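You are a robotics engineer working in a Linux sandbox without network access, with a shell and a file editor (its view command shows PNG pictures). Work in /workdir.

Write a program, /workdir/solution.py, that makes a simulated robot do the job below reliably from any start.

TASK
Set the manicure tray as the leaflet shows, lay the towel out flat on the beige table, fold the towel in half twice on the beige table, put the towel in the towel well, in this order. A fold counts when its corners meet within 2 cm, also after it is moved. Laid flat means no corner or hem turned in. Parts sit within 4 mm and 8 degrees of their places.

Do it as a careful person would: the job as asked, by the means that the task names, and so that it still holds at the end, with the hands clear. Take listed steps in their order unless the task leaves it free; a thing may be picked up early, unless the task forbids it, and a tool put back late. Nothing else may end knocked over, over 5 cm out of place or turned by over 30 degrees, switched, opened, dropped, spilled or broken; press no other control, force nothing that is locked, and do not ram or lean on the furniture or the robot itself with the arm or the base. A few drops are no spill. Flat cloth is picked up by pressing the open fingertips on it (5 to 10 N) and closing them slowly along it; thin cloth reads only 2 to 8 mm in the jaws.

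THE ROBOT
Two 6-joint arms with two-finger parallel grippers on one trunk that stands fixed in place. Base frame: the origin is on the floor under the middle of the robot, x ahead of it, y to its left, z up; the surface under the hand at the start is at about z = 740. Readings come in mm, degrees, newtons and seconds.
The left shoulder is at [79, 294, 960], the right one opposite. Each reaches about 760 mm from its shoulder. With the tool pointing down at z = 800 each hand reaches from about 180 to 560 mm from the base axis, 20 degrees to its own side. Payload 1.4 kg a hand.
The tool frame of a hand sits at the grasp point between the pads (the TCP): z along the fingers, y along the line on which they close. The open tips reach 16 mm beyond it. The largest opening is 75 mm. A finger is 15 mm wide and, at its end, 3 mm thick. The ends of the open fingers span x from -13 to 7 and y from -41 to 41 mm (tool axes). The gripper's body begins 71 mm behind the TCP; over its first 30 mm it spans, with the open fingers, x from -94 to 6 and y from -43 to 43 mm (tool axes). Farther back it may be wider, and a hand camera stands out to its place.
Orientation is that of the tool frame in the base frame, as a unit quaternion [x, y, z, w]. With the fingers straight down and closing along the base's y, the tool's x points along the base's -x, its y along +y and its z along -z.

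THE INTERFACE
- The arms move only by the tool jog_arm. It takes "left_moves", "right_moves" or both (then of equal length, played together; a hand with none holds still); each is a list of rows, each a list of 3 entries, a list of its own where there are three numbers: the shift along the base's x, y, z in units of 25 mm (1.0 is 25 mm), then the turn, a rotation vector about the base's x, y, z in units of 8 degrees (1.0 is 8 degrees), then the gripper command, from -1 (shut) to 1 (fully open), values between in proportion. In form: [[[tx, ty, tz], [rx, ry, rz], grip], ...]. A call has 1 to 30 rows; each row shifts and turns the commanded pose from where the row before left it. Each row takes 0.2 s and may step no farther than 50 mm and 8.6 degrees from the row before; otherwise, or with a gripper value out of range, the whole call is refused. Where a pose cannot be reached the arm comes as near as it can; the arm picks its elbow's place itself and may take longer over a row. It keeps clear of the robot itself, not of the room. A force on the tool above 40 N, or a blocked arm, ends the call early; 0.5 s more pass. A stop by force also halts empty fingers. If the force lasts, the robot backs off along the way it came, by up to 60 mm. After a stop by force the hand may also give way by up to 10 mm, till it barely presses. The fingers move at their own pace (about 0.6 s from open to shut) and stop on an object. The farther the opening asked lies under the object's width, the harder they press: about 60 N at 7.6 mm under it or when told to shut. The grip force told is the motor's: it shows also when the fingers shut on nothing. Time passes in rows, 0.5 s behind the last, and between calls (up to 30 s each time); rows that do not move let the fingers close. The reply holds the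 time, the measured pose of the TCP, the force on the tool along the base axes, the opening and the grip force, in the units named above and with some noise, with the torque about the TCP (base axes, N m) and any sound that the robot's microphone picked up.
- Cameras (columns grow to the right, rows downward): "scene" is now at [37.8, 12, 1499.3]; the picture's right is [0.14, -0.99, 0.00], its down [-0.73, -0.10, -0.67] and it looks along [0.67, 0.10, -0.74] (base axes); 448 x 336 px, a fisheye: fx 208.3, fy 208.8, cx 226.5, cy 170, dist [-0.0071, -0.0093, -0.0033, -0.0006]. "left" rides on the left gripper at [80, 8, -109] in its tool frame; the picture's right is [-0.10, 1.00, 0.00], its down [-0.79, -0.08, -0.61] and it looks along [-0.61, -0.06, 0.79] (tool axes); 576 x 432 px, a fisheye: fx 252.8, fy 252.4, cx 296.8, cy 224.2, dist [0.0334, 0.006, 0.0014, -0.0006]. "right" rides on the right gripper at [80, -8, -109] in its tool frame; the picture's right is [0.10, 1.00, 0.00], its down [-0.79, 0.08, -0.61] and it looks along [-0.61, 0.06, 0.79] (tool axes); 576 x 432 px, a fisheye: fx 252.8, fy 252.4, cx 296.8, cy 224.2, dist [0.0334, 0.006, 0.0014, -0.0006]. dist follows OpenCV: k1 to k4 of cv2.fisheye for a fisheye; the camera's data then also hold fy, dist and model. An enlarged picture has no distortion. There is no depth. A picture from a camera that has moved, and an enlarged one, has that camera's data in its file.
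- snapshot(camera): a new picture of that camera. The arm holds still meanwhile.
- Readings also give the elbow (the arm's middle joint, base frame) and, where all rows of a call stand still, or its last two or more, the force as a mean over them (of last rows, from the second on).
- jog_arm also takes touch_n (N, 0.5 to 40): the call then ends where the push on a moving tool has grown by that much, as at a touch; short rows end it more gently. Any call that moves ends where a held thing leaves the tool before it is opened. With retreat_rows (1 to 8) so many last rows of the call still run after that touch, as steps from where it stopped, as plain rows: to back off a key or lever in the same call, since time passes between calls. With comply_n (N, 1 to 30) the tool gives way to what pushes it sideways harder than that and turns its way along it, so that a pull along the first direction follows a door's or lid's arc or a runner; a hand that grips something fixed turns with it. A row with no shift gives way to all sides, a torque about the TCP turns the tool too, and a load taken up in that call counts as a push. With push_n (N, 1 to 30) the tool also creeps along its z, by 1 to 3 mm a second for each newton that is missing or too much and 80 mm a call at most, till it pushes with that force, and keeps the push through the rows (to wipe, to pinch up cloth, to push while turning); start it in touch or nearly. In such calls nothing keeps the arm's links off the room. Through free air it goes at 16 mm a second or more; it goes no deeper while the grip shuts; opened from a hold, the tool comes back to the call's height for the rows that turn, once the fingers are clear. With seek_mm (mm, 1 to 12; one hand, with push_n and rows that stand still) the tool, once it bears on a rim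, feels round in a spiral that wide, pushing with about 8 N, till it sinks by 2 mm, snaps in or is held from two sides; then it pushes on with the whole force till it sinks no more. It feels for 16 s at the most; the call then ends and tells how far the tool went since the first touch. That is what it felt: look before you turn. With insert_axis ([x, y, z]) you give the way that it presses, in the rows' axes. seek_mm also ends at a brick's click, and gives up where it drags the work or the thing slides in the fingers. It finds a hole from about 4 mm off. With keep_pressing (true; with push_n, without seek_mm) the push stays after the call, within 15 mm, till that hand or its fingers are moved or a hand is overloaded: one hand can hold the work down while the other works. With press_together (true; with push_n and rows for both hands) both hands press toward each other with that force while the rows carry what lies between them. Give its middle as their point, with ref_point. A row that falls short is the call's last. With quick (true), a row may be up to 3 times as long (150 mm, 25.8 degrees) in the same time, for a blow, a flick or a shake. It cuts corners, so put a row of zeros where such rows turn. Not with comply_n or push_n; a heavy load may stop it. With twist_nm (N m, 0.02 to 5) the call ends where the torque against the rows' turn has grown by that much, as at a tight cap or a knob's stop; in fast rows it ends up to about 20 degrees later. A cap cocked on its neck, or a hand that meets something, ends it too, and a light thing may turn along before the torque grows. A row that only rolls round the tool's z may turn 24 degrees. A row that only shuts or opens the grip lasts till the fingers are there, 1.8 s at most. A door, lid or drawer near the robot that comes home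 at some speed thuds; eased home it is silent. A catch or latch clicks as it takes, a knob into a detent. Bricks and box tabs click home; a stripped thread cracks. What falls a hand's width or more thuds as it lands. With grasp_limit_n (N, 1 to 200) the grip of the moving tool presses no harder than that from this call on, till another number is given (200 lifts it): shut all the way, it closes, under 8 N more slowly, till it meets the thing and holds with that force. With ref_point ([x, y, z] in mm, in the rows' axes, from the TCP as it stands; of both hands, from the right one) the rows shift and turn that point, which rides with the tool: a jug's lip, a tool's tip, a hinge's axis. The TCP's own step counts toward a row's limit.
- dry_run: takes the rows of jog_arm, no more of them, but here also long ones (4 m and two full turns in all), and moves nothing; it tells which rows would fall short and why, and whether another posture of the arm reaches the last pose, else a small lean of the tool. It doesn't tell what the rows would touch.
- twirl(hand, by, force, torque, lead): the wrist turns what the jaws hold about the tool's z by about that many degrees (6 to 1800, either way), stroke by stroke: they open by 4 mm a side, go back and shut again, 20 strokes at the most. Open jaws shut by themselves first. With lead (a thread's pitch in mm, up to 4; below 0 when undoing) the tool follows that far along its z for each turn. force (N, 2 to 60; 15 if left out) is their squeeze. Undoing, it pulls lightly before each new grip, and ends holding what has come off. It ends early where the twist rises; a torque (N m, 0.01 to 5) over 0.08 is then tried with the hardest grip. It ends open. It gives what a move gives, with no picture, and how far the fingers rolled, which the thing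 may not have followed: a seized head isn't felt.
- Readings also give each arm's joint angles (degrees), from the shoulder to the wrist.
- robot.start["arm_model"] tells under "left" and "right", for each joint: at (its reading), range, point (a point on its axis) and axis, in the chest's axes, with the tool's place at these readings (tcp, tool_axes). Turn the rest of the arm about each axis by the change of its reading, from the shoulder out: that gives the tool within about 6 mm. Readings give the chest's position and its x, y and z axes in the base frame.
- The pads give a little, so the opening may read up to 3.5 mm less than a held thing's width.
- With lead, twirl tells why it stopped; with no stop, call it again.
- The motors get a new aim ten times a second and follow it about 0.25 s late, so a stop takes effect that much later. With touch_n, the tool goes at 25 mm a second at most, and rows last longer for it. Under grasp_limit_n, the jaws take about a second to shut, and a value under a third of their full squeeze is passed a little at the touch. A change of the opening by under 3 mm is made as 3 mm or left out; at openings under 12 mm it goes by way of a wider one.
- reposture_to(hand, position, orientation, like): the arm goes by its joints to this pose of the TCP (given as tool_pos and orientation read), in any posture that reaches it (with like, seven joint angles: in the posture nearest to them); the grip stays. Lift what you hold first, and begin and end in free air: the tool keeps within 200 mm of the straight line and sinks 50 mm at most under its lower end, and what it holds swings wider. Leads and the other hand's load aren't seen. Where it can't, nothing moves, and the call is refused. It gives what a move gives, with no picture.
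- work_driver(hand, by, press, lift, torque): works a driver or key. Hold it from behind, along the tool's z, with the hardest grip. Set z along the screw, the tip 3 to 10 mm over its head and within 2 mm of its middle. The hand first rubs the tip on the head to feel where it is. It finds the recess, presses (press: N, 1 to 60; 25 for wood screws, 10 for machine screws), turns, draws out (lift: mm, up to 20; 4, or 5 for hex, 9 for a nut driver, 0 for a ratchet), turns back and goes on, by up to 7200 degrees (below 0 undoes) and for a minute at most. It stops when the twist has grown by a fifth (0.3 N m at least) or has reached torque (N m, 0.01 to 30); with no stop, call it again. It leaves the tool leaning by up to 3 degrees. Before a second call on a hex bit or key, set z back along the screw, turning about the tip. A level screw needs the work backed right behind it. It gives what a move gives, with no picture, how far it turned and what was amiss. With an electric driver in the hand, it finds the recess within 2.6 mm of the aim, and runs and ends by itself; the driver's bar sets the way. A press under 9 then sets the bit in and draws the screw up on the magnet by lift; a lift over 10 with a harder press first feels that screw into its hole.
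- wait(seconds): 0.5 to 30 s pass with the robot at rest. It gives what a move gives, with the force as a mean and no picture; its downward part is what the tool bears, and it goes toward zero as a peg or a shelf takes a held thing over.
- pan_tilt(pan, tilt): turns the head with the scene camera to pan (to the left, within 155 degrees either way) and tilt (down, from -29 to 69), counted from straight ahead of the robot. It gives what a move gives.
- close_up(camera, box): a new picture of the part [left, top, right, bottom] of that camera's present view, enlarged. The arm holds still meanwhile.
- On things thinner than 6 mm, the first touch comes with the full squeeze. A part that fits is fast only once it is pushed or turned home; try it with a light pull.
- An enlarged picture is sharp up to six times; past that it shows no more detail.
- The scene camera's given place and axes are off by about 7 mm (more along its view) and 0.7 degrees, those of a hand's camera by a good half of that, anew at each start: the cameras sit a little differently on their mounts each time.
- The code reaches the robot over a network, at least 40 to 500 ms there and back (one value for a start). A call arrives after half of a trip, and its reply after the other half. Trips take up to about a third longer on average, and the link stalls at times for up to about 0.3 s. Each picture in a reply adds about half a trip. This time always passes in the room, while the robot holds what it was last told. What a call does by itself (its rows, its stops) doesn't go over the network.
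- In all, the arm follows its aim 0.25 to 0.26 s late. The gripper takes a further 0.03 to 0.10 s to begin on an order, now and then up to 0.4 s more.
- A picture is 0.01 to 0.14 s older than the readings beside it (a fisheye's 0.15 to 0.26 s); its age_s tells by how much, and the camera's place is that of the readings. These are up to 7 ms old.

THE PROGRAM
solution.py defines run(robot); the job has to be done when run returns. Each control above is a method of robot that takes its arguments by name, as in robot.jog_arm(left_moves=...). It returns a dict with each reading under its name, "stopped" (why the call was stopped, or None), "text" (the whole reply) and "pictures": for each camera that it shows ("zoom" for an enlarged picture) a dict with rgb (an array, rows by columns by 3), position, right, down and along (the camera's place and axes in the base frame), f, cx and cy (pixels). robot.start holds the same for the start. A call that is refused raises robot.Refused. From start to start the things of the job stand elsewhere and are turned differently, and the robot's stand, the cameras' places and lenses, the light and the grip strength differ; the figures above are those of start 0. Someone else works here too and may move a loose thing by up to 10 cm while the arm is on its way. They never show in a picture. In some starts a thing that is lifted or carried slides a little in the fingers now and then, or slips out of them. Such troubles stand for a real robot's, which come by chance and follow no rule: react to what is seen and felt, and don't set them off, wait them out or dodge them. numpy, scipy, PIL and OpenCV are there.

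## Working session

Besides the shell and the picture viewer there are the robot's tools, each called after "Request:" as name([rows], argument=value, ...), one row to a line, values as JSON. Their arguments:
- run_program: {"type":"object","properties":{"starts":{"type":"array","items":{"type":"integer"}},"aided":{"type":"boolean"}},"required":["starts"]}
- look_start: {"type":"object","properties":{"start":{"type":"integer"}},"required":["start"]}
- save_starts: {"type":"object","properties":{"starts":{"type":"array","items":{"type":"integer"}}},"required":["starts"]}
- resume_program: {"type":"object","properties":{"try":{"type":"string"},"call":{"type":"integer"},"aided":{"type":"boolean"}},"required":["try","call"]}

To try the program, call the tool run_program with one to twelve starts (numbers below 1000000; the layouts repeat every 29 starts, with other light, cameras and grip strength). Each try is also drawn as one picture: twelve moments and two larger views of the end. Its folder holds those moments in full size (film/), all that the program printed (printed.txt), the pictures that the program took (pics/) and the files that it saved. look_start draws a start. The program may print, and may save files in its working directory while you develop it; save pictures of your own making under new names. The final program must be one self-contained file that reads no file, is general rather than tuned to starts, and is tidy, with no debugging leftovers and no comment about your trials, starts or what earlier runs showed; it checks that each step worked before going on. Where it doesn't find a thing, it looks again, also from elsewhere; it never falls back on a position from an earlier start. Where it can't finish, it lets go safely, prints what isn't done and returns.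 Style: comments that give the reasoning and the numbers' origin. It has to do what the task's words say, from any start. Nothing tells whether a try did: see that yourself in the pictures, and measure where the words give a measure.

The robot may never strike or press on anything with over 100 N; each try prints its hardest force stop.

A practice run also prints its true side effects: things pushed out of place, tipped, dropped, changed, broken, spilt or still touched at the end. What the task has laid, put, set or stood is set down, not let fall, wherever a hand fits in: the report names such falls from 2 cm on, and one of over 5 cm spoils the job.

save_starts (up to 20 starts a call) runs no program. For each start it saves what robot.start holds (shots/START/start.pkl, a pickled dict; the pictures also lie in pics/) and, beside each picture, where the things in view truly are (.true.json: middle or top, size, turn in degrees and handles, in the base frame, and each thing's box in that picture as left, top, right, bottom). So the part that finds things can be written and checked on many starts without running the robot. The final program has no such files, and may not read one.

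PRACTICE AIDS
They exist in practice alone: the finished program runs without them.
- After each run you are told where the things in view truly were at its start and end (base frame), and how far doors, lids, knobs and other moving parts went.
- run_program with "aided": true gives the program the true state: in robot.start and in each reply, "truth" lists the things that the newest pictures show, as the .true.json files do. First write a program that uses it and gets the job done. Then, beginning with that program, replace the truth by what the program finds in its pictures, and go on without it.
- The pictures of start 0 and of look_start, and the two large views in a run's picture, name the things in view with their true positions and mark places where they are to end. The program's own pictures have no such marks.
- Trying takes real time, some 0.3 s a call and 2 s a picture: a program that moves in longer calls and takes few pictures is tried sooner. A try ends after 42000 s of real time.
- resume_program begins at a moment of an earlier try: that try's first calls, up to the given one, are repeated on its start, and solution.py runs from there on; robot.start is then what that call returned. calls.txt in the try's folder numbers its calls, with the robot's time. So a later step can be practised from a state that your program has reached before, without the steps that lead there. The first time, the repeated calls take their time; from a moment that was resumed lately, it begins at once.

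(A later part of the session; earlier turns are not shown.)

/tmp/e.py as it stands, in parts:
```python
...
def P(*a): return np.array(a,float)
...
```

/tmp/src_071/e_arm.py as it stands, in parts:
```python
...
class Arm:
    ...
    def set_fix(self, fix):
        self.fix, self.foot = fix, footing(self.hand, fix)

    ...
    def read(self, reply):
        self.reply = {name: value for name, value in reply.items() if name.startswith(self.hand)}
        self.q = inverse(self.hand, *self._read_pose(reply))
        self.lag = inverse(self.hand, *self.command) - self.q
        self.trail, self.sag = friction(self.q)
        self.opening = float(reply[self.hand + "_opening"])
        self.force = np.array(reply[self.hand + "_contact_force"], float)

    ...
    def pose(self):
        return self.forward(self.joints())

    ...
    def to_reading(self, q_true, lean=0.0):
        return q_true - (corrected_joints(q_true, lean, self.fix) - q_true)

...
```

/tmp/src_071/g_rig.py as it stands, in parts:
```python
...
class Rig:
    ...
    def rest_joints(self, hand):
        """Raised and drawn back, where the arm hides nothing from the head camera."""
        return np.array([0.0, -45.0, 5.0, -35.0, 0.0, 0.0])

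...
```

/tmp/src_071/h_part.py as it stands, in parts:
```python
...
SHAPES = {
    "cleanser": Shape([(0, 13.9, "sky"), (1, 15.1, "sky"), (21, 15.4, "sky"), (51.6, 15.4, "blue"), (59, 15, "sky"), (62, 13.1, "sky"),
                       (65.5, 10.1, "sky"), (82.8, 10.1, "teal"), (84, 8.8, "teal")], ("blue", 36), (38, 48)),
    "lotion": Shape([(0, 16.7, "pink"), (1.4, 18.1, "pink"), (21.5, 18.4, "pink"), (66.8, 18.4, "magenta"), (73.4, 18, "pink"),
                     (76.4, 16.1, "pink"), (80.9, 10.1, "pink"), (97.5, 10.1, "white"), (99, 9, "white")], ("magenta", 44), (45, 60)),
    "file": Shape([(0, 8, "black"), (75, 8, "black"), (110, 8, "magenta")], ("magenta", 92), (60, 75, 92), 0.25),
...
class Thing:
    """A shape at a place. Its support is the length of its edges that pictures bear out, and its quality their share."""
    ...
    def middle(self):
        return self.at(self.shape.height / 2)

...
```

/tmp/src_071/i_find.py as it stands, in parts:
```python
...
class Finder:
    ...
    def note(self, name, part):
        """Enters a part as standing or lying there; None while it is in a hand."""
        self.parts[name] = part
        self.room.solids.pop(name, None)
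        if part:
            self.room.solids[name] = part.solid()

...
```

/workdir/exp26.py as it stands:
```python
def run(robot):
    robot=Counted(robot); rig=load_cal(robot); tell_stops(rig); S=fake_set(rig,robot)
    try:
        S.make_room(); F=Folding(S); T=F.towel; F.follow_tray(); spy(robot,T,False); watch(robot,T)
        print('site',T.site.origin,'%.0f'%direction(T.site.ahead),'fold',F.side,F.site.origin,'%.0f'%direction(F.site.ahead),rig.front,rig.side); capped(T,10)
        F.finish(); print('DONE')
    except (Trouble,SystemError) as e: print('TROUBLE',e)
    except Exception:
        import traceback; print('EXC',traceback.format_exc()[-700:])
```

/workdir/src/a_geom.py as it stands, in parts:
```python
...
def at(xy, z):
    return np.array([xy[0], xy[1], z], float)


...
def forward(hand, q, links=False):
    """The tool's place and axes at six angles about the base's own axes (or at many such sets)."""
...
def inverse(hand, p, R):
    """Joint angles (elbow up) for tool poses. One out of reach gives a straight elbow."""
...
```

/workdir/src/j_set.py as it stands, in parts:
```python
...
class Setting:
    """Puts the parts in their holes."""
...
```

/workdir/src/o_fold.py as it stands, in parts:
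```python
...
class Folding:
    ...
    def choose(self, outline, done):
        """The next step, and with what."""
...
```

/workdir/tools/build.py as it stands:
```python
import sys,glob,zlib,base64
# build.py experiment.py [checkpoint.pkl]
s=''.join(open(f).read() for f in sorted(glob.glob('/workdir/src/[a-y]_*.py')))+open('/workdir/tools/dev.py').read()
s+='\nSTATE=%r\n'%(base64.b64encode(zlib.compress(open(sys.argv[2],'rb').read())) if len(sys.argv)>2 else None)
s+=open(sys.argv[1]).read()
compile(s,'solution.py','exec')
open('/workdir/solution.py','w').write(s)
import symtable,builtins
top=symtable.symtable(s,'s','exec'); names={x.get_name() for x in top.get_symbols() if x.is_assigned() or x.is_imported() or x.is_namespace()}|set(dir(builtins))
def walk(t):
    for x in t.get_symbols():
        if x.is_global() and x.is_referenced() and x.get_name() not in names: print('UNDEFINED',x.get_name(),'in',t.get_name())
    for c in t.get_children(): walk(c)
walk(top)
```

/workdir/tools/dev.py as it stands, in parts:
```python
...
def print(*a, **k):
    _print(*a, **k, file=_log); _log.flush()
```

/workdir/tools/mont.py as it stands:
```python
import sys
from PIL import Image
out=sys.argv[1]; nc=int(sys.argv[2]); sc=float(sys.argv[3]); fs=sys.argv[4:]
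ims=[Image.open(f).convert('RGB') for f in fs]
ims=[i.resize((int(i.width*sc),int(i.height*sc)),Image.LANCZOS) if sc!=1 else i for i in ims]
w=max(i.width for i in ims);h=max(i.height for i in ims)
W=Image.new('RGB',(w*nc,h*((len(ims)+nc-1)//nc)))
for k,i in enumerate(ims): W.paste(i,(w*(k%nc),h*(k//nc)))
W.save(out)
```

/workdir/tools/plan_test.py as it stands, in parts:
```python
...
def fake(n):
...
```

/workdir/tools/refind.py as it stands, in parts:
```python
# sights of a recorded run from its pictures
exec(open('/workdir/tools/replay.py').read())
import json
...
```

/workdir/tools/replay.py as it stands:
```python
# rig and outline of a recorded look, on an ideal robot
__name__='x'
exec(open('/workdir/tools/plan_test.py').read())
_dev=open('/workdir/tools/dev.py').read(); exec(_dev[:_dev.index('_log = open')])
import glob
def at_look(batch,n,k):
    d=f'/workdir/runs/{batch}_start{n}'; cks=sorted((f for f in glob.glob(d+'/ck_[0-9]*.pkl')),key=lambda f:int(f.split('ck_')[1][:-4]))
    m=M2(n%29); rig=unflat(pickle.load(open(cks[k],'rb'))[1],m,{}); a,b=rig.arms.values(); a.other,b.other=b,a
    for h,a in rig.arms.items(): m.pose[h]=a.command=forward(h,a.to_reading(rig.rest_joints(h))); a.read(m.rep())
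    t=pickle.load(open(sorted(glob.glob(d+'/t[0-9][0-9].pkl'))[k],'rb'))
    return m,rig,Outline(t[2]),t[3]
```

```bash
cd /workdir && cat src/i_find.py && cd runs/071_start235/pics && python /workdir/tools/mont.py /workdir/v/m.png 3 0.7 605_zoom.png 607_zoom.png 608_zoom.png 612_right.png 616_right.png 620_right.png
```

```text
BOARD = Shape([(0, 150, "slate"), (8, 150, "slate")], depth=70 / 150)
HOLDERS = {"file holder": (113, 40), "pusher holder": (-35, -40)}       # on the board, from its middle
LEAFLET = Shape([(0, 210, "white"), (297, 210, "white")], depth=0.004)
SEEN = 0.3                                      # true fits have a quality of 0.4 to 0.8, false ones up to 0.25


def shifts(xs, ys):
    return np.transpose(combinations(xs, ys, [0.0]))


def finger_mask(view, pose, opening, holding):
    """Where the gripper hides things from its own camera. What it holds is hidden by the fingers' fronts alone."""
    mask = np.zeros(view.rgb.shape[:2], np.float32)
    x, y, z, _, side = HAND_SHAPE.T
    points = np.c_[x - 1, y + side * (opening + 2), z - 1]
    rail = np.transpose(combinations([-90, 7], np.arange(-60, 61, 20), [-100, -69]))
    for piece in [points[(side == s) & ((x > 5) | (not holding))] for s in (-0.5, 0.5)] + [rail]:
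        cv2.fillConvexPoly(mask, cv2.convexHull(view.project(piece @ pose[1].T + pose[0]).round().astype(np.int32)), 1.0)
    return mask if holding else cv2.dilate(mask, np.ones((9, 9)))


class Finder:
    """Finds the parts and what stands round them, and keeps the room's picture of them."""

    def __init__(self, rig):
        self.rig, self.room = rig, rig.room
        self.parts, self.board = {}, None

    def note(self, name, part):
        """Enters a part as standing or lying there; None while it is in a hand."""
        self.parts[name] = part
        self.room.solids.pop(name, None)
        if part:
            self.room.solids[name] = part.solid()

    def head_sight(self, points):
        return Sight(self.rig.close_view(points), self.rig.table_colour(), self.room, 2.5)

    def head_sights(self, low, high):
        """Enlarged pictures of a part of the table, in tiles of at most 300 mm."""
        xs, ys = (np.linspace(a, b, math.ceil((b - a) / 300) + 1) for a, b in zip(low, high))
        return [self.head_sight(np.transpose(combinations(xs[i:i + 2], ys[j:j + 2], [TABLE_Z, TABLE_Z + 70])))
                for i in range(len(xs) - 1) for j in range(len(ys) - 1)]

    def hand_sight(self, arm, doubt=0.01):
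        view = arm.look()
        fingers = finger_mask(view, arm.pose(), arm.opening, len(arm.load) > 0)
        bare = shifts(np.arange(self.rig.front + 10, 900, 6), np.arange(-700, self.rig.side, 6)) + TABLE_Z * UP
        px = view.project(bare[self.room.floor(bare, 15.0) == TABLE_Z])
        px = px[view.inside(px) & (np.linalg.norm(px - view.c, axis=1) < 290) & (sample(fingers, px) == 0)]
        px = np.unique(px.astype(int) // 6, axis=0) * 6
        return Sight(view, commonest(view.rgb[px[:, 1], px[:, 0]]), self.room, doubt, (view, fingers), 1.5 * (len(arm.load) > 0))

    def hide_behind_others(self, sight, thing):
        """Adds the parts that stand between the hand's camera and this thing to what is hidden in its sight."""
        view, mask = sight.fingers
        way = (thing.middle - view.p)[:2]
        for part in filter(None, self.parts.values()):
            if 0 < (part.middle - view.p)[:2] @ way < way @ way - 15 * np.linalg.norm(way):
                cv2.fillConvexPoly(mask, cv2.convexHull(view.project(part.edges(view.p)[0]).round().astype(np.int32)), 1.0)

    def closer(self, arm, sight, thing):
        return Sight(arm.look_closely(sight.view, thing.corners()), sight.table, self.room, sight.doubt, sight.fingers, sight.shade)

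    @staticmethod
    def best_of(guesses, sights, grid, mm, prior, count, reaches=(10, 6, 4, 3, 2, 1.5)):
        """Slides each guess over a grid, and fits the few that come out best."""
        scores = [guess.scan(sights, grid, mm) for guess in guesses]
        best = np.argsort([-score.max() for score in scores])[:count]
        return max((Thing(guesses[k].shape, guesses[k].p + grid[scores[k].argmax()], guesses[k].R).fitted(sights, prior, reaches)
                    for k in best), key=lambda thing: thing.quality)

    def find_board(self):
        """Finds the board with its two holders, anywhere before the right arm, and the first time the leaflet behind it."""
        sight = self.head_sight(np.transpose(combinations([self.rig.front, 720], [-560, -80], [TABLE_Z])))
        guesses = [Thing(BOARD, [self.rig.front + 200, -300, TABLE_Z], rz(turn)) for turn in range(-40, 41, 4)]
        board = self.best_of(guesses, [sight], shifts(np.arange(-120, 151, 10), np.arange(-200, 181, 10)), 6.0,
                             spread(np.eye(3), (30, 30, 0.1), (0.1, 0.1, 6)), 3)
        if board.quality < 0.15:
            if self.board:
                return
            raise Trouble("the board is not in view")
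        self.board, self.room.solids["board"] = board, Solid(board.middle, board.R, np.r_[BOARD.half, 4])
        for name, xy in HOLDERS.items():
            self.room.solids[name] = Solid(board.p + board.R @ at(xy, 14), board.R, [15, 15, 14])
        if "leaflet" not in self.room.solids:
            self.find_leaflet()

    def find_leaflet(self):
        """Finds the leaflet, which stands behind the board and leans back by 27 degrees."""
        guesses = [Thing(LEAFLET, self.board.p + [245, 115, 0], rz(turn) @ ry(27) @ rz(90)) for turn in range(-28, 29, 4)]
        sight, prior = self.head_sight(np.vstack([guess.corners() for guess in guesses])), spread(np.eye(3), (30, 30, 1), (2, 2, 6))
        leaflet = self.best_of(guesses, [sight], shifts(np.arange(-30, 41, 5), np.arange(-70, 71, 5)), 6.0, prior, 3, (10, 6, 4))
        # Its printed frame looks much like its edges, so fits are begun on either side.
        leaflet = max((Thing(LEAFLET, leaflet.p + shift, leaflet.R).fitted([sight], prior, (8, 6, 4, 4))
                       for shift in shifts(np.arange(-20, 41, 10), (-10, 0, 10))), key=lambda thing: thing.quality)
        self.room.solids["leaflet"] = leaflet.solid()

    def rested(self, part, sights):
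        """Fits a part again; one that is nearly upright or level is just so, as it rests on something flat."""
        shape, R, middle = part.shape, part.R, part.middle
        tilt = next((angle for angle in (0, 90) if abs(part.tilt - angle) < 7), None)
        if tilt is None:
            return part.fitted(sights, spread(np.eye(3), (6, 6, 3), 5))
        R = rot(unit(np.cross(UP, R[:, 2])) * math.radians(tilt - part.tilt)) @ R
        if tilt == 0:
            # In a holder or a hole the foot is 18 mm under the rim.
            floor = self.room.floor(part.p, 0.0)
            middle[2] = floor - HOLE_DEPTH * (floor > part.p[2] + 9) + shape.height / 2
        else:
            R = R @ rz(wrap(direction(R[2]), 90))
            middle[2] = self.room.floor(middle, 0.0) + shape.half[1]
        return Thing(shape, middle - R[:, 2] * shape.height / 2, R).fitted(sights, spread(np.eye(3), (6, 6, 1.5), (1 + tilt / 60,) * 2 + (10,)))

    @staticmethod
    def footed(part, sights):
        """Fits a part whose foot is held by its hole, while it may lean a little; the file far more across its flat."""
        prior, to_foot = spread(np.eye(3), (1.2, 1.2, 1.5), 3), np.eye(6)
        to_foot[:3, 3:] = np.cross(np.eye(3), part.p - part.middle).T
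        leans = [part.R @ rx(lean) for lean in ((-6, -3, 0, 3, 6) if part.shape.half[1] < 3 else (0,))]
        return max((Thing(part.shape, part.at(HOLE_DEPTH / 2) - R[:, 2] * HOLE_DEPTH / 2, R).fitted(sights, to_foot.T @ prior @ to_foot, (4, 3, 2, 1.5))
                    for R in leans), key=lambda thing: thing.quality)

    def search(self, name, sights, low, high):
        """Looks for a part, standing or lying, wherever the sights agree on a patch of its key paint."""
        shape, found = SHAPES[name], []
        spins = [0] if shape.depth is None else range(0, 90 if shape.depth == 1 else 180, 15)
        grid = np.dstack(np.meshgrid(np.arange(low[0], high[0], 4.0), np.arange(low[1], high[1], 4.0), [0.0]))
        floor = self.room.floor(grid, 0.0)
        floor[floor > TABLE_Z + TRAY_TOP] -= HOLE_DEPTH
        for turns, foot in (([rz(spin) for spin in spins], 0), ([rz(yaw) @ ry(90) @ rz(90) for yaw in range(0, 360, 15)], shape.half[1])):
            points = grid + (floor + foot + shape.key[1] * turns[0][2, 2])[..., None] * UP
            shown = np.array([sight.shows(points) for sight in sights])
            votes = (shown * [sight.match(PAINTS[shape.key[0]], points) for sight in sights]).sum(0) / (shown.sum(0) + 0.5)
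            # A large patch of the paint is the towel or the clothes.
            votes = cv2.GaussianBlur(votes, (0, 0), 1.2) - 1.2 * cv2.blur(votes, (23, 23))
            peaks = (votes == ndimage.maximum_filter(votes, 9)) & (votes > max(0.05, 0.4 * votes.max()))
            for point in points[peaks][np.argsort(-votes[peaks])[:3]]:
                near = [sight for sight in sights if sight.shows(point)]
                guesses = [Thing(shape, point - R[:, 2] * shape.key[1], R) for R in turns]
                # The patch may be a side wall's, and so lie off the part's axis.
                steps = 4 * np.arange(-8, 9) if shape.half[0] > 16 else 4 * np.arange(-4, 5)
                best = self.rested(self.best_of(guesses, near, shifts(steps, steps), 2.5, spread(np.eye(3), (10, 10, 4), 15), 3), near)
                if best.tilt > 45 and shape.depth is None:
                    # A squat part has much the same outline standing.
                    found.append(self.rested(Thing(shape, at(best.middle, self.room.floor(best.middle, 0.0)), np.eye(3)), near))
                # Both ends of a cup look much alike, and the scan doesn't tell them apart.
                flipped = self.rested(Thing(shape, best.at(shape.height), best.R @ rx(180)), near)
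                found.append(flipped if flipped.quality > (1.0 if best.tilt > 45 else 1.2) * best.quality else best)
                if found[-1].quality > 0.55:
                    return found[-1]
        # A pose that does not rest flat is the less likely one.
        return max(found, key=lambda part: part.quality - 0.1 * (abs(wrap(part.tilt, 90)) > 10), default=None)

    def look_down_on(self, arm, target):
        """A sight of the target from 330 mm, in the half of the picture that the fingers leave free."""
        turn, pitch = combinations(range(-60, 61, 20), range(-10, 41, 10))
        R = tool_R(arm.heading(target) + turn, pitch)
        joints = arm.inverse(at(target, TABLE_Z + 20) - R @ (330 * unit([-0.31, 0, 0.95]) + arm.mount[0]), R)
        cost = 0.2 * np.abs(turn) + np.abs(pitch) + 999 * (arm.margin(joints) < 6) + 999 * (self.room.gaps(arm, joints, 75.0) < 30)
        if cost.min() > 999:
            raise NoWay("no place to look from")
        self.room.travel(arm, joints[cost.argmin()], 75.0, 45.0)
        arm.jaws(75)
        return self.hand_sight(arm, 2.0)

    def survey(self, names):
        """Makes sure where these parts are. Those that are not where they were are looked for, from the head
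        and from a hand: first round the board, then all over the table. Returns those that are not found."""
        rig, middle = self.rig, self.board.middle[:2]
        for wide, low, high, targets in (
                (False, (rig.front - 10, middle[1] - 380), middle + (350, 130), middle + [(-80, -120), (140, -60), (120, -230)]),
                (True, (rig.front - 10, -760), (790, rig.side), [(330, -540), (520, -330), (310, -200), rig.tray[:2]])):
            rig.rest_both()
            rig.overview()
            known = [name for name in names if self.parts.get(name)]
            sights = self.head_sights(low, high)
            names = [name for name in names if name not in known or self.parts[name].fitted(
                sights + [self.head_sight(self.parts[name].corners())] * (not any(s.shows(self.parts[name].middle) for s in sights)),
                spread(np.eye(3), 1.0, 1.0), (4, 2)).quality < SEEN]
            if not names:
                break
            # Till they are found, they may be anywhere, and as tall as the tallest.
            self.room.solids["unknown"] = upright_box(at(low, TABLE_Z), at(high, TABLE_Z + 125))
            for target in targets:
                with contextlib.suppress(Trouble):
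                    sights.append(self.look_down_on(rig.arms["right"], target))
            del self.room.solids["unknown"]
            for name in names:
                part = self.search(name, sights, low, high)
                self.note(name, part if part and part.quality > SEEN else None)
            names = [name for name in names if not self.parts[name]]
            if not names:
                break
        return names
```

View /workdir/v/m.png

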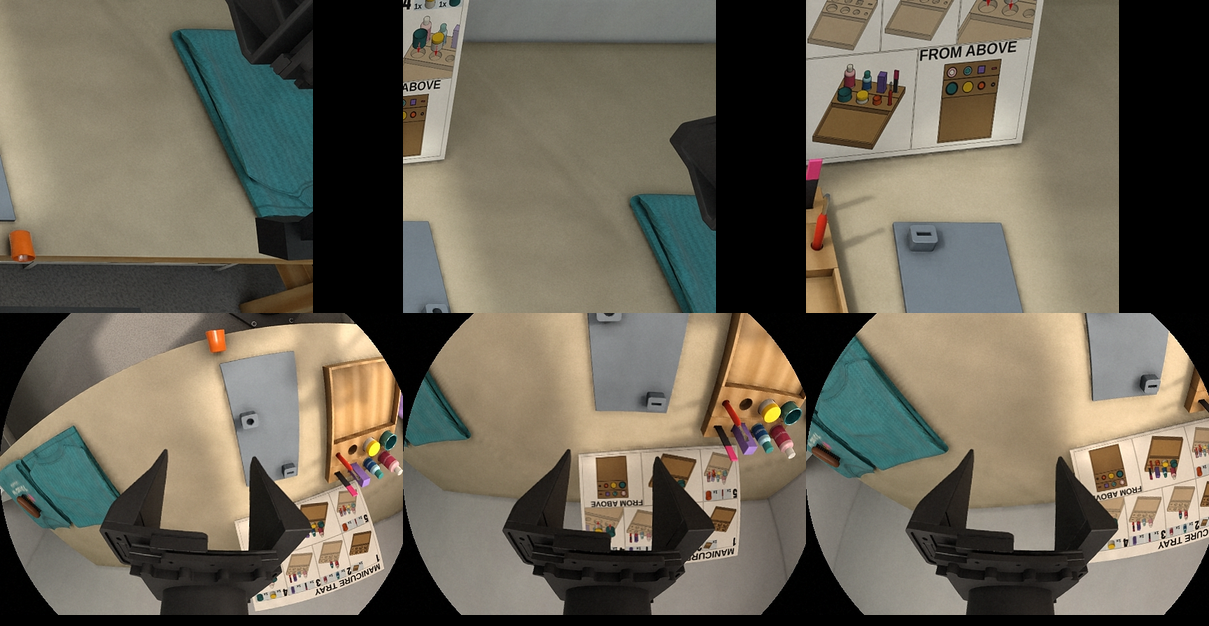

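```bash
cd /workdir && cat tools/plan_test.py | cut -c1-250; ls shots | tr '\n' ' '; python - <<'E'
import json,glob
for s in (3,32,61,235):
    for f in glob.glob(f'/workdir/shots/{s}/**/*.true.json',recursive=True):
        t=json.load(open(f)); t=t if isinstance(t,list) else t.get('things',t)
        for x in t:
            if 'pot' in x['name']: print(s,x)
E
```

```text
import time
# planning only, on an ideal robot, for every layout: heap hem -> turn_over -> lay_toward
import time,io,contextlib
src=open('/workdir/tools/mock.py').read(); exec(src[:src.index('os.makedirs')]); exec(open('/workdir/tools/devcloth.py').read())
class M2(Mock):
    def dry_run(s,**k): return dict(text='ok')
def fake(n):
    m=M2(n); m.truth=truth(n); rig=Rig(m); t=m.truth; tb=t['beige table']; rig.front=tb['top'][0]-412; rig.side=tb['top'][1]+915
    for a in rig.arms.values(): a.set_fix(np.zeros(29))
    rig.room.solids["wall"] = upright_box([-600, rig.side + 12, 0], [1500, rig.side + 500, 2500]); rig.room.solids["sill"] = upright_box([-600, rig.side - 38, 985], [rig.front + 200, rig.side + 500, 1035])
    tr=t['manicure tray']; rig.set_tray(np.r_[tr['centre'][:2],tr['yaw']])
    true_solids(rig,m)
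    for k in [k for k in rig.room.solids if ' ' in k and not k.startswith('set') and k!='manicure board']: del rig.room.solids[k]
    for h,a in rig.arms.items(): m.pose[h]=a.command=forward(h,rig.rest_joints(h)); a.read(m.rep())
    rig.overview(); return m,rig
def poly(P):
    P=np.array(P,float); pts=np.vstack([a+(b-a)*np.arange(0,1,1/np.linalg.norm(b-a))[:,None] for a,b in zip(P,np.roll(P,-1,0))]); return Outline(pts)
if __name__=='__main__':
  o0,c0=pickle.load(open('/workdir/runs/026_start19/t01.pkl','rb'))[2:]
  for n in map(int,sys.argv[1:]):
    m,rig=fake(n); T=Towel(rig); c=np.array(m.truth['towel']['own_corners'])[:,:2]
    R=rz(direction(c[0]-c[2])-direction(c0[0,:2]-c0[2,:2]))[:2,:2]; o=Outline((o0-c0[2,:2])@R.T+c[2]); t0=time.process_time(); msg=[]
    hems=hems_of(o); h=hems[0]; S=T.site
    for name,f in (('heap',lambda: T.turn_over(h) if T.room_for_right(h) else (msg.append('SHIFT'),T.shift(o,h))),('toward',lambda:T.lay_toward(hems_of(poly([S.at(0,0),S.at(332,0),S.at(332,260),S.at(0,260)]))[0] if 0 else min(hems_of(poly([S.at(0,0),
        try: f(); rig.rest_both()
        except Trouble as e:
            msg.append((name,str(e),[a.pose()[0].round().tolist() for a in rig.arms.values()])); m,rig=fake(n); T=Towel(rig)
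    print(n,S.origin,'%.0f'%direction(S.ahead),'reach %.0f'%S.reach(738),'hem cost %.0f span %.0f'%(h.cost,h.span),[round(x.cost) for x in hems[1:3]],'cpu %.0f t %.0f'%(time.process_time()-t0,m.t),msg,flush=True)
0 1 10 11 12 13 14 15 16 17 18 19 2 20 21 22 23 24 25 26 27 28 29 3 30 31 4 5 6 7 8 9 3 {'name': 'dappen pot', 'centre': [270.0, -370.0, 754.0], 'size': [31.0, 29.0, 36.0], 'yaw': 82.0, 'tilt': 89, 'foot_top_z': [735.0, 774.0], 'box': [311, 271, 323, 283]}
3 {'name': 'dappen pot', 'centre': [270.0, -370.0, 754.0], 'size': [31.0, 29.0, 36.0], 'yaw': 82.0, 'tilt': 89, 'foot_top_z': [735.0, 774.0], 'box': [346, 130, 377, 164]}
3 {'name': 'dappen pot', 'centre': [270.0, -370.0, 754.0], 'size': [31.0, 29.0, 36.0], 'yaw': 82.0, 'tilt': 89, 'foot_top_z': [735.0, 774.0], 'box': [-2, 148, 23, 177]}
```

Request:
save_starts(starts=[235,232])

```text
shots/235: start.pkl, pics/000_scene.true.json, pics/000_right.true.json, pics/000_left.true.json
shots/232: start.pkl, pics/000_scene.true.json, pics/000_right.true.json, pics/000_left.true.json
```

```bash
cd /workdir && ls tools; ls runs/05*_start3/ runs/049_start3 | grep -E 'pot|^runs'; grep -h -B1 -A4 -E '^pot' runs/060_start119/log.txt | cut -c1-160; grep -l 'STOP90' runs/*_start3/log.txt; python - <<'E'
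import json,glob
for s in (235,):
    for f in glob.glob(f'/workdir/shots/{s}/**/000_scene.true.json',recursive=True):
        t=json.load(open(f)); t=t if isinstance(t,list) else t.get('things',t)
        for x in t: print(s,{k:v for k,v in x.items() if k!='box'})
E
```

```text
after.py
build.py
chain.py
ck.py
common.py
comp.py
comp2.py
dev.py
devcloth.py
dumps.py
endgap.py
f1.py
f2.py
first.py
gaps.py
holds.py
kin0.py
lost.py
ls.py
mock.py
mont.py
pick.py
piles.py
plan_test.py
refind.py
replay.py
rows.py
t1.py
t10.py
t11.py
t12.py
t13.py
t14.py
t2.py
t3.py
t4.py
t5.py
t6.py
t7.py
t8.py
t9.py
tpics.py
wd.py
runs/049_start3:
runs/050_start3/:
r038_pick_pot.pkl
r039_held_pot.pkl
r040_held_pot.pkl
r041_held_pot.pkl
r042_pick_pot.pkl
r043_held_pot.pkl
r044_held_pot.pkl
r045_held_pot.pkl
runs/051_start3/:
runs/052_start3/:
r034_pick_pot.pkl
r035_held_pot.pkl
r036_held_pot.pkl
r037_pick_pot.pkl
r038_held_pot.pkl
r039_held_pot.pkl
r040_held_pot.pkl
r041_held_pot.pkl
runs/053_start3/:
runs/054_start3/:
  in [1.4 1.5 0.8] 0.0
pot t 1228 call 798 right cost 53 lean -105 width 31/49 STOP90
  look [1.3 1.2 0.1] tilt 91 q 0.62
  grip 30.0
  lower  [-0.5 -0.5  0.3]
  lower  [0.7 0.6 2.9]
  in [0.8 0.6 2. ] 0.0
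pot t 1302 call 841 right cost 83 lean -45 width 31/49 
  look [ 1.1 -0.8  0.4] tilt 89 q 0.61
  grip 28.9
  lower P [-0.1 -2.1 -3.6]
  lower  [ 0.6 -1.4 -1. ]
runs/050_start3/log.txt
runs/052_start3/log.txt
235 {'name': 'manicure tray', 'centre': [488.0, -43.0, 752.0], 'size': [230.0, 310.0, 24.0], 'yaw': -84.0, 'tilt': 0, 'foot_top_z': [740.0, 764.0]}
235 {'name': 'hand lotion bottle', 'centre': [423.0, -278.0, 797.0], 'size': [36.0, 36.0, 99.0], 'yaw': 151.0, 'tilt': 0, 'foot_top_z': [748.0, 847.0]}
235 {'name': 'cleanser bottle', 'centre': [356.0, -348.0, 790.0], 'size': [30.0, 30.0, 84.0], 'yaw': -85.0, 'tilt': 0, 'foot_top_z': [748.0, 832.0]}
235 {'name': 'shine block', 'centre': [517.0, -322.0, 790.0], 'size': [25.0, 25.0, 85.0], 'yaw': -95.0, 'tilt': 0, 'foot_top_z': [748.0, 833.0]}
235 {'name': 'salon file', 'centre': [573.0, -265.0, 805.0], 'size': [16.0, 4.0, 110.0], 'yaw': -90.0, 'tilt': 2, 'foot_top_z': [750.0, 860.0]}
235 {'name': 'soaking cup', 'centre': [524.0, -560.0, 761.0], 'size': [49.0, 47.0, 42.0], 'yaw': -2.0, 'tilt': 0, 'foot_top_z': [740.0, 782.0]}
235 {'name': 'cuticle cream jar', 'centre': [588.0, -424.0, 762.0], 'size': [42.0, 42.0, 44.0], 'yaw': 129.0, 'tilt': 0, 'foot_top_z': [740.0, 784.0]}
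235 {'name': 'dappen pot', 'centre': [270.0, -370.0, 754.0], 'size': [31.0, 29.0, 36.0], 'yaw': 82.0, 'tilt': 89, 'foot_top_z': [735.0, 774.0]}
235 {'name': 'cuticle pusher', 'centre': [425.0, -345.0, 806.0], 'size': [12.0, 12.0, 112.0], 'yaw': -90.0, 'tilt': 0, 'foot_top_z': [750.0, 862.0]}
235 {'name': 'towel', 'centre': [472.0, 150.0, 766.0], 'corners': [[363.0, 63.0, 759.0], [561.0, 155.0, 769.0], [509.0, 236.0, 744.0], [331.0, 70.0, 764.0]], 'top_z': 814.0, 'own_corners': [[540.0, 233.0, 743.0], [466.0, 158.0, 743.0], [331.0, 70.0, 764.0], [493.0, 233.0, 763.0]], 'lies_open': 0.26}
235 {'name': 'beige table', 'top': [677.0, -440.0, 740.0], 'size': [1830.0, 825.0], 'yaw': -90.0}
235 {'name': 'towel well', 'top': [427.0, -49.0, 746.0], 'size': [218.0, 174.0], 'yaw': -84.0}
235 {'name': 'manicure board', 'centre': [460.0, -305.0, 754.0], 'size': [140.0, 300.0, 28.0], 'yaw': -90.0, 'tilt': 0, 'foot_top_z': [740.0, 768.0]}
```

```bash
cd /workdir && cat tools/mock.py | cut -c1-220; cat tools/dev.py | cut -c1-200; head -c 1500 tools/t14.py; sed -n 1,75p src/h_part.py
```

```text
# kinematic stand-in for smoke tests: python tools/mock.py START
import sys,os,pickle,runpy,numpy as np
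exec(open('/workdir/tools/common.py').read())
class Mock:
    class Refused(Exception): pass
    def __init__(s,n):
        s.start=pickle.load(open(f'/workdir/shots/{n}/start.pkl','rb')); s.start['truth']=list(truth(n).values()); s.t=0
        s.pose={h:(np.array(s.start[h+'_tool_pos']),Rotation.from_quat(s.start[h+'_orientation']).as_matrix()) for h in SIDE}; s.op={h:75. for h in SIDE}
    def rep(s):
        r=dict(s.start); r['time_s']=s.t
        for h in SIDE: r[h+'_tool_pos']=s.pose[h][0].tolist(); r[h+'_orientation']=Rotation.from_matrix(s.pose[h][1]).as_quat().tolist(); r[h+'_opening']=max(5.5,s.op[h])
        return r
    def jog_arm(s,**k):
        for h in SIDE:
            rows=k.get(h+'_moves') or []; assert len(rows)<=30
            for t,w,g in rows:
                assert np.linalg.norm(t)<=2 and np.linalg.norm(w)*8<=8.6 and -1<=g<=1
                p,R=s.pose[h]; s.pose[h]=(p+25*np.array(t),rot(np.radians(8*np.array(w)))@R); s.op[h]=(g+1)*37.5
        s.t+=.5+.2*max(len(k.get(h+'_moves') or []) for h in SIDE); return s.rep()
    def snapshot(s,camera): return dict(pictures={camera:s.start['pictures'][camera]})
    def close_up(s,camera,box):
        pic=s.start['pictures'][camera]; v=View(pic); m=[(box[0]+box[2])/2,(box[1]+box[3])/2]; z=v.rays(np.array(m)); x=unit(np.cross(v.R[:,1],z)); y=np.cross(z,x)
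        f=224/math.tan((box[2]-box[0])/2/v.f[0]); u,w=np.meshgrid(np.arange(448)-223.5,np.arange(448)-223.5)
        rgb=cv2.remap(v.rgb,v.project(v.p+u[...,None]*x+w[...,None]*y+f*z).astype(np.float32),None,cv2.INTER_CUBIC)
        return dict(pictures={'zoom':dict(rgb=rgb,position=v.p,right=x,down=y,along=z,f=f,cx=223.5,cy=223.5)})
    def __getattr__(s,n): return lambda **k: s.rep()
os.makedirs('/tmp/mock',exist_ok=True); os.chdir('/tmp/mock')
try: runpy.run_path('/workdir/solution.py')['run'](Mock(int(sys.argv[1])))
finally: print(open('log.txt').read()[-int(os.environ.get('N',2500)):])


# ---- development only
import pickle, base64, sys, time
np.set_printoptions(precision=1, suppress=True, linewidth=170)
class Counted:
    def __init__(s, robot, n=0):
        s._r = robot; s.n = n; s.start = robot.start; s.Refused = robot.Refused; s.truth = {}; s.t=0
        s._note(robot.start)
    def _note(s, r):
        for t in (r.get('truth') or []): s.truth[t['name']] = t
        s.t = r.get('time_s', s.t)
    def __getattr__(s, name):
        if name.startswith('_'): raise AttributeError(name)
        def f(**kw):
            s.n += 1
            r = getattr(s._r, name)(**kw); s._note(r); s.last = r
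            return r
        return f
class _P(pickle.Pickler):
    def persistent_id(s, o): return 'robot' if isinstance(o, Counted) else None
    def reducer_override(s, o):
        if type(o).__module__ not in ('builtins', 'numpy') and not isinstance(o, type) and type(o).__name__ in globals() and hasattr(o, '__dict__'):
            return (str, ('',)) if False else NotImplemented
        return NotImplemented
def flat(o, memo):
    if isinstance(o, Counted): return ('@robot',)
    if id(o) in memo: return ('@ref', id(o))
    if type(o).__name__ in globals() and hasattr(o, '__dict__'):
        memo[id(o)] = o
        return ('@obj', type(o).__name__, id(o), {k: flat(v, memo) for k, v in o.__dict__.items() if not callable(v)})
    if isinstance(o, dict): return ('@dict', [(flat(k, memo), flat(v, memo)) for k, v in o.items()])
    if isinstance(o, list): return [flat(v, memo) for v in o]
    if isinstance(o, tuple): return ('@tup', [flat(v, memo) for v in o])
    return o
def unflat(o, robot, memo):
    if isinstance(o, tuple):
        if o[0] == '@robot': return robot
        if o[0] == '@ref': return memo[o[1]]
        if o[0] == '@dict': return dict([(unflat(k, robot, memo), unflat(v, robot, memo)) for k, v in o[1]])
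        if o[0] == '@tup': return tuple(unflat(v, robot, memo) for v in o[1])
        x = object.__new__(globals()[o[1]]); memo[o[2]] = x
        for k, v in o[3].items(): x.__dict__[k] = unflat(v, robot, memo)
        return x
    if isinstance(o, dict): return {k: unflat(v, robot, memo) for k, v in o.items()}
    if isinstance(o, list): return [unflat(v, robot, memo) for v in o]
    return o
def checkpoint(robot, name, obj):
    pickle.dump((robot.n, flat(obj, {})), open('ck_%s.pkl' % name, 'wb'))
def restore(robot):
    import zlib
    n, o = pickle.loads(zlib.decompress(base64.b64decode(STATE)))
    robot.n = n
    o = unflat(o, robot, {}); rig = getattr(o, 'rig', o); a, b = rig.arms.values(); a.other, b.other = b, a
    for x in (a, b):
        if not hasattr(x, 'reply'): x.read(robot.wait(seconds=0.5))
    return o
_log = open('log.txt', 'w')
_print = print
def print(*a, **k):
    _print(*a, **k, file=_log); _log.flush()
exec(open('/workdir/tools/common.py').read())
out=pickle.load(open('runs/010_start0/grip.pkl','rb')); ims=[]
for k,(q,d) in enumerate(out[:4]):
    v=object.__new__(View); v.__dict__=d; p,R=forward('right',q)
    e=(v.p-p)@R; print(k,e)
    # orthographic redraw on the tool plane that faces the camera
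    a=np.arange(-120,120,.5); z=np.arange(30,-260,-.5); A,Z=np.meshgrid(a,z)
    if abs(e[1])>abs(e[0]): X=np.dstack([A,np.full_like(A,np.sign(e[1])*37),Z])
    else: X=np.dstack([np.full_like(A,0 if e[0]>0 else -44),A,Z])
    im=cv2.remap(v.rgb,v.project(X@R.T+p).astype(np.float32),None,1); im=(255*(im/255.)**.5).astype(np.uint8)
    for t in range(-120,120,20): cv2.line(im,((t+120)*2,0),((t+120)*2,580),(255,0,0) if t==0 else (0,160,255),1)
    for t in range(20,-260,-20): cv2.line(im,(0,(30-t)*2),(480,(30-t)*2),(255,0,0) if t==0 else (0,160,255),1)
    ims.append(im)
save('m',montage(ims,4))


# Paints, read off close-ups against white in the table's light: log(red / green),
# log(blue / green), and the least and the greatest log brightness.
PAINTS = {
    "magenta": (1.1, 0.55, -1.2, 0.4), "pink": (0.25, 0.11, -0.7, 1.0), "white": (0.0, 0.0, -0.5, 1.2),
    "blue": (-0.9, 0.6, -1.6, 0.1), "sky": (-0.32, 0.11, -0.7, 0.9), "teal": (-0.85, 0.03, -2.0, 0.3),
    "purple": (0.2, 0.55, -1.2, 0.5), "black": (0.0, 0.1, -3.0, -1.2), "yellow": (0.13, -0.95, -0.5, 0.8),
    "red": (1.27, -0.22, -1.2, 0.2), "orange": (0.85, -1.0, -1.9, 0.2), "slate": (-0.12, 0.17, -1.1, 0.1),
    "teal lip": (-0.7, 0.03, -1.8, 0.6), "orange lip": (0.8, -0.9, -1.6, 0.6)}
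TABLE_TINT = np.array([0.05, 0.0, -0.15])


def likeness(colours, paints, shade=0.0):
    """How well log colours match paints, from 0 to 1. Gloss and blur change the depth of a hue, but not its kind.

    In the shade of a hand a paint may be so much darker, and what is nearly black shows no hue."""
    chroma, hue, light = colours[..., ::2] - colours[..., 1:2], paints[..., :2], colours.mean(-1)
    size = np.linalg.norm(hue, axis=-1)
    depth = np.clip((chroma * hue).sum(-1) / (size ** 2 + 1e-6), 0.65, 1.45)
    off = np.sum((chroma - depth[..., None] * hue) ** 2, -1) / (0.055 + 0.12 * size) ** 2
    beyond = np.maximum(np.maximum(paints[..., 2] - shade - light, light - paints[..., 3]), 0) / 0.2
    return np.exp(-0.5 * (off * (np.clip(light + 2.1, 0, 1) if shade else 1) + beyond ** 2))


class Shape:
    """A thing's form in its own axes: the origin under its foot, z up along it.

    Bands are (height, half width, paint below) from the foot up; over a cup's lip they go down again. The
    section is round, or with depth a rectangle that is so many times as deep as wide. grips are heights
    at which the pads may hold it. A glossy side mirrors the table for so many mm from its outline."""

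    def __init__(self, bands, key=None, grips=(), depth=None, gloss=0.5):
        z, r = np.array([band[:2] for band in bands], float).T
        self.height, self.key, self.grips, self.depth, self.gloss = z.max(), key, grips, depth, gloss
        self.half = r.max() * np.array([1.0, depth or 1.0])
        hollow = z[-1] < self.height
        self.profile = (z[:-2], r[:-2]) if hollow else (z, r)
        turn = np.radians(np.arange(0, 360, 9))
        section = np.c_[np.cos(turn), np.sin(turn)] if depth is None else np.array([[1, -1], [1, 1], [-1, 1], [-1, -1]]) * [1, depth]
        rings = np.array([np.c_[b * section, np.full(len(section), a)] for a, b in zip(np.r_[0, z, z[-1] - 300 * hollow], np.r_[0, r, 0])])
        onward = np.roll(rings, -1, 1)
        normals = np.cross(onward[1:] - rings[:-1], rings[1:] - onward[:-1])
        normals /= np.linalg.norm(normals, axis=-1, keepdims=True)
        names = [band[2] for band in bands] + [bands[0 if hollow else -1][2]]
        samples = []
        for k in range(1, len(rings) - 1):
            for i in range(len(section)):
                # An edge runs round the ring, and another one up from it; the face on its left comes first.
                edges = [(rings[k, i], onward[k, i], (k, i), (k - 1, i)), (rings[k, i], rings[k + 1, i], (k, i - 1), (k, i))]
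                for a, b, left, right in edges[:2 - (k == len(rings) - 2)]:
                    length = np.linalg.norm(b - a)
                    count = int(length / (3.5 + self.half[0] / 20)) + 1
                    # The edges of a lip have the same hue on both sides.
                    apart = not (hollow and k >= len(z) - 2)
                    samples += [np.r_[a + (b - a) * (j + 0.5) / count, (b - a) / length, normals[left], normals[right],
                                      PAINTS[names[left[0]]], apart, PAINTS[names[right[0]]], apart, length / count] for j in range(count)]
        self.points, self.along, *self.normals, left, right, self.weights = np.split(np.array(samples), [3, 6, 9, 12, 17, 22], 1)
        self.paints = left, right

    def edges(self, eye):
        """The outline and the borders between paints as seen from eye: points, their way along, the way out of
        the paint across the line of sight, that paint with whether another hue lies beyond, and weights."""
        sight = eye - self.points
        left, right = ((normal * sight).sum(1) > 0 for normal in self.normals)
        shown = (left != right) | left & (self.paints[0] != self.paints[1]).any(1)
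        points, along, left = self.points[shown], self.along[shown], left[shown, None]
        sight = sight[shown] / np.linalg.norm(sight[shown], axis=1, keepdims=True)
        out = np.cross(along, sight) * np.where(left, 1, -1)
        size = np.linalg.norm(out, axis=1)
        # One part of the thing may hide another.
        way = points[:, None] + sight[:, None] * np.arange(1.5, 45, 3)[:, None]
        wide = np.hypot(way[..., 0], way[..., 1]) if self.depth is None else np.abs(way[..., :2] / [1, self.depth]).max(-1)
        free = (wide > np.interp(way[..., 2], *self.profile, 0, 0) - 0.5).all(1) & (size > 0.2)
        columns = points, along, out / (size[:, None] + 1e-9), np.where(left, *(p[shown] for p in self.paints)), self.weights[shown, 0] * size
```

```bash
cd /workdir && python tools/build.py exp26.py; nproc; cat > tools/potplan.py <<'E'
exec(open('/workdir/tools/replay.py').read())
from multiprocessing import Pool
D=pickle.load(open('/workdir/runs/052_start3/r034_pick_pot.pkl','rb'))
cals=[pickle.load(open(f,'rb')) for f in sorted({f.split('start')[1].split('/')[0]:f for f in sorted(glob.glob('/workdir/runs/*/cal.pkl'))}.values())]
def setup(k):
    m,rig=fake(3); rng=np.random.default_rng(k)
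    for a,f in zip(rig.arms.values(),cals[k][2]): a.set_fix(np.array(f))
    for h,a in rig.arms.items(): m.pose[h]=a.command=forward(h,a.to_reading(rig.rest_joints(h))); a.read(m.rep())
    rig.room.solids={}
    for n,s in D['solids'].items():
        x=object.__new__(Solid); x.__dict__=s; rig.room.solids[n]=x
    rig.tray=D['tray']; S=Setting(rig); p,R,q=D['found']; t=Thing(SHAPES['pot'],p,R)
    t=Thing(t.shape,p+at([270,-370]-t.middle[:2]+rng.normal(0,4,2),0),R); S.finder.note('pot',t); return m,rig,S,t
def one(k):
    m,rig,S,t=setup(k); out=[]
    for spare in (3.0,0.7):
        mv=S.choose('pot',spare)
        if mv.arm:
            z=mv.part.R.T@mv.pose[1]; out.append('cost %.0f lean %.0f goal %.0f q %s'%(mv.cost,math.degrees(math.atan2(-z[2,0],-z[2,2])),mv.goal.tilt,mv.arm.inverse(*mv.pose).round())); break
        out.append(None)
    return k,t.middle.round(),rig.arms['right'].fix[:6].round(1),out
if len(sys.argv)>1:
    import __main__; __main__.one=one; one.__module__='__main__'
    with Pool(4) as P:
        for r in P.imap(one,range(len(cals))): print(*r,flush=True)
E
time python tools/potplan.py 1
```

```text
UNDEFINED load_cal in run
UNDEFINED tell_stops in run
UNDEFINED fake_set in run
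UNDEFINED spy in run
UNDEFINED watch in run
UNDEFINED capped in run
2
0 [ 271. -371.  756.] [-0.6  0.9 -0.6  2.6 -1.7 -1.5] [None, 'cost 55 lean -105 goal 90 q [-16.  31.  36. -53.  -2.   8.]']
1 [ 271. -367.  756.] [ 1.1  0.5 -0.6 -0.6  0.1 -0.6] [None, 'cost 60 lean -105 goal 90 q [-15.  32.  35. -53.  -2.   7.]']
2 [ 271. -372.  756.] [-0.8  0.3  0.   2.  -0.8 -4.2] [None, 'cost 54 lean -105 goal 90 q [-17.  31.  36. -53.  -2.   8.]']
3 [ 278. -380.  756.] [-0.7 -0.2  0.7  3.   0.8  1.1] [None, 'cost 53 lean -105 goal 90 q [-18.  33.  33. -52.  -2.  10.]']
4 [ 267. -371.  756.] [ 1.5  0.7  0.9 -3.8 -0.9  1. ] [None, 'cost 55 lean -105 goal 90 q [-16.  33.  36. -55.  -2.   8.]']
5 [ 267. -375.  756.] [ 0.3  1.6  0.5 -0.7  2.3  1.9] [None, 'cost 53 lean -105 goal 90 q [-17.  33.  36. -54.  -3.   9.]']
6 [ 274. -363.  756.] [ 1.2  0.9 -0.7 -1.7 -1.2 -1.4] [None, 'cost 63 lean -105 goal 90 q [-22.  34.  32. -48.  10.  18.]']
7 [ 270. -369.  756.] [ 0.6  1.1 -1.  -1.7  1.6 -1.7] [None, 'cost 58 lean -105 goal 90 q [-15.  32.  35. -53.  -2.   7.]']
8 [ 263. -375.  756.] [ 1.1  0.8 -0.5 -0.3 -2.3  1.7] [None, 'cost 53 lean -105 goal 90 q [-18.  31.  37. -54.  -3.   9.]']
9 [ 267. -369.  756.] [ 0.9  0.5 -0.4  0.7  1.3  1.3] [None, 'cost 55 lean -105 goal 90 q [-16.  31.  37. -53.  -2.   8.]']
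10 [ 266. -373.  756.] [ 1.3  0.6 -0.2 -1.5  0.1 -1. ] [None, 'cost 53 lean -105 goal 90 q [-16.  32.  36. -54.  -2.   8.]']
11 [ 270. -365.  756.] [-0.7  0.8  0.1  1.6  1.1 -1.8] [None, 'cost 62 lean -105 goal 90 q [-14.  32.  36. -54.  -2.   6.]']
12 [ 270. -366.  756.] [-0.9  1.   0.1  1.2  2.3  2.1] [None, 'cost 60 lean -105 goal 90 q [-15.  32.  36. -53.  -2.   7.]']
13 [ 277. -382.  756.] [ 1.5  1.3 -0.1 -0.6  1.  -3.7] [None, 'cost 54 lean -105 goal 90 q [-17.  35.  32. -52.  -3.   9.]']
14 [ 273. -374.  756.] [ 0.1  0.8 -0.7 -1.8 -1.5  2.1] [None, 'cost 54 lean -105 goal 90 q [-17.  33.  34. -53.  -3.   9.]']
15 [ 264. -374.  756.] [ 0.8  0.5 -0.2  3.1 -3.1  1. ] [None, 'cost 53 lean -105 goal 90 q [-17.  31.  37. -54.  -3.   9.]']
16 [ 268. -367.  756.] [-1.5  0.7  0.   2.6  1.4 -2.6] [None, 'cost 57 lean -105 goal 90 q [-15.  31.  37. -54.  -2.   7.]']
17 [ 274. -369.  756.] [-1.5  0.4 -0.9  3.1 -1.7  2.6] [None, 'cost 58 lean -105 goal 90 q [-16.  31.  35. -52.  -2.   8.]']
18 [ 268. -375.  756.] [-0.4  0.4  0.  -0.  -0.4 -2.5] [None, 'cost 53 lean -105 goal 90 q [-17.  32.  36. -54.  -2.   9.]']
19 [ 269. -366.  756.] [ 0.1  0.  -0.6  2.6 -0.9  1.8] [None, 'cost 58 lean -105 goal 90 q [-15.  31.  37. -53.  -2.   7.]']
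20 [ 269. -365.  756.] [-1.4  0.2 -0.2  5.   1.3  1.8] [None, 'cost 59 lean -105 goal 90 q [-15.  30.  37. -53.  -2.   7.]']
21 [ 271. -364.  756.] [-0.   0.8  0.2  0.7  1.1  3.1] [None, 'cost 62 lean -105 goal 90 q [-22.  34.  33. -49.  10.  18.]']
22 [ 264. -375.  756.] [-1.   0.8 -0.6  3.9  0.6  0.5] [None, 'cost 53 lean -105 goal 90 q [-17.  31.  37. -54.  -2.   9.]']
23 [ 272. -369.  756.] [ 2.2  1.3 -0.2 -4.6 -0.6  2.2] [None, 'cost 59 lean -105 goal 90 q [-15.  34.  34. -53.  -2.   7.]']
24 [ 275. -369.  756.] [-1.7  0.6  0.2  2.8  2.8 -3.7] [None, 'cost 61 lean -105 goal 90 q [-14.  32.  36. -53.  -2.   6.]']
25 [ 271. -370.  756.] [-0.8  1.2 -0.1 -1.5  0.5 -1. ] [None, 'cost 57 lean -105 goal 90 q [-16.  33.  36. -54.  -2.   7.]']
26 [ 262. -382.  756.] [ 0.7  0.7 -0.1 -3.1  0.9 -1. ] [None, 'cost 53 lean -105 goal 90 q [-18.  32.  37. -54.  -3.  10.]']
27 [ 275. -367.  756.] [ 0.7  0.  -0.3  0.4  0.7  0.7] [None, 'cost 62 lean -105 goal 90 q [-15.  32.  35. -52.  -2.   7.]']
28 [ 265. -369.  756.] [ 0.3  1.1  0.7 -1.7  0.1 -2.4] [None, 'cost 54 lean -105 goal 90 q [-16.  33.  37. -55.  -2.   8.]']
29 [ 268. -370.  756.] [-1.   0.4  0.1  2.  -0.9 -4.4] [None, 'cost 55 lean -105 goal 90 q [-16.  31.  37. -54.  -2.   8.]']
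30 [ 276. -367.  756.] [ 1.4  0.4  0.5 -3.1 -0.8  1. ] [None, 'cost 63 lean -105 goal 90 q [-22.  35.  31. -48.  10.  18.]']
31 [ 268. -369.  756.] [ 0.3  1.2  0.  -0.7 -0.  -2.2] [None, 'cost 56 lean -105 goal 90 q [-16.  32.  36. -53.  -2.   7.]']
32 [ 274. -367.  756.] [ 0.7  0.3  0.  -1.   0.1 -0.8] [None, 'cost 61 lean -105 goal 90 q [-15.  33.  35. -53.  -2.   7.]']
real	1m44.106s
user	3m18.333s
sys	0m1.991s
```

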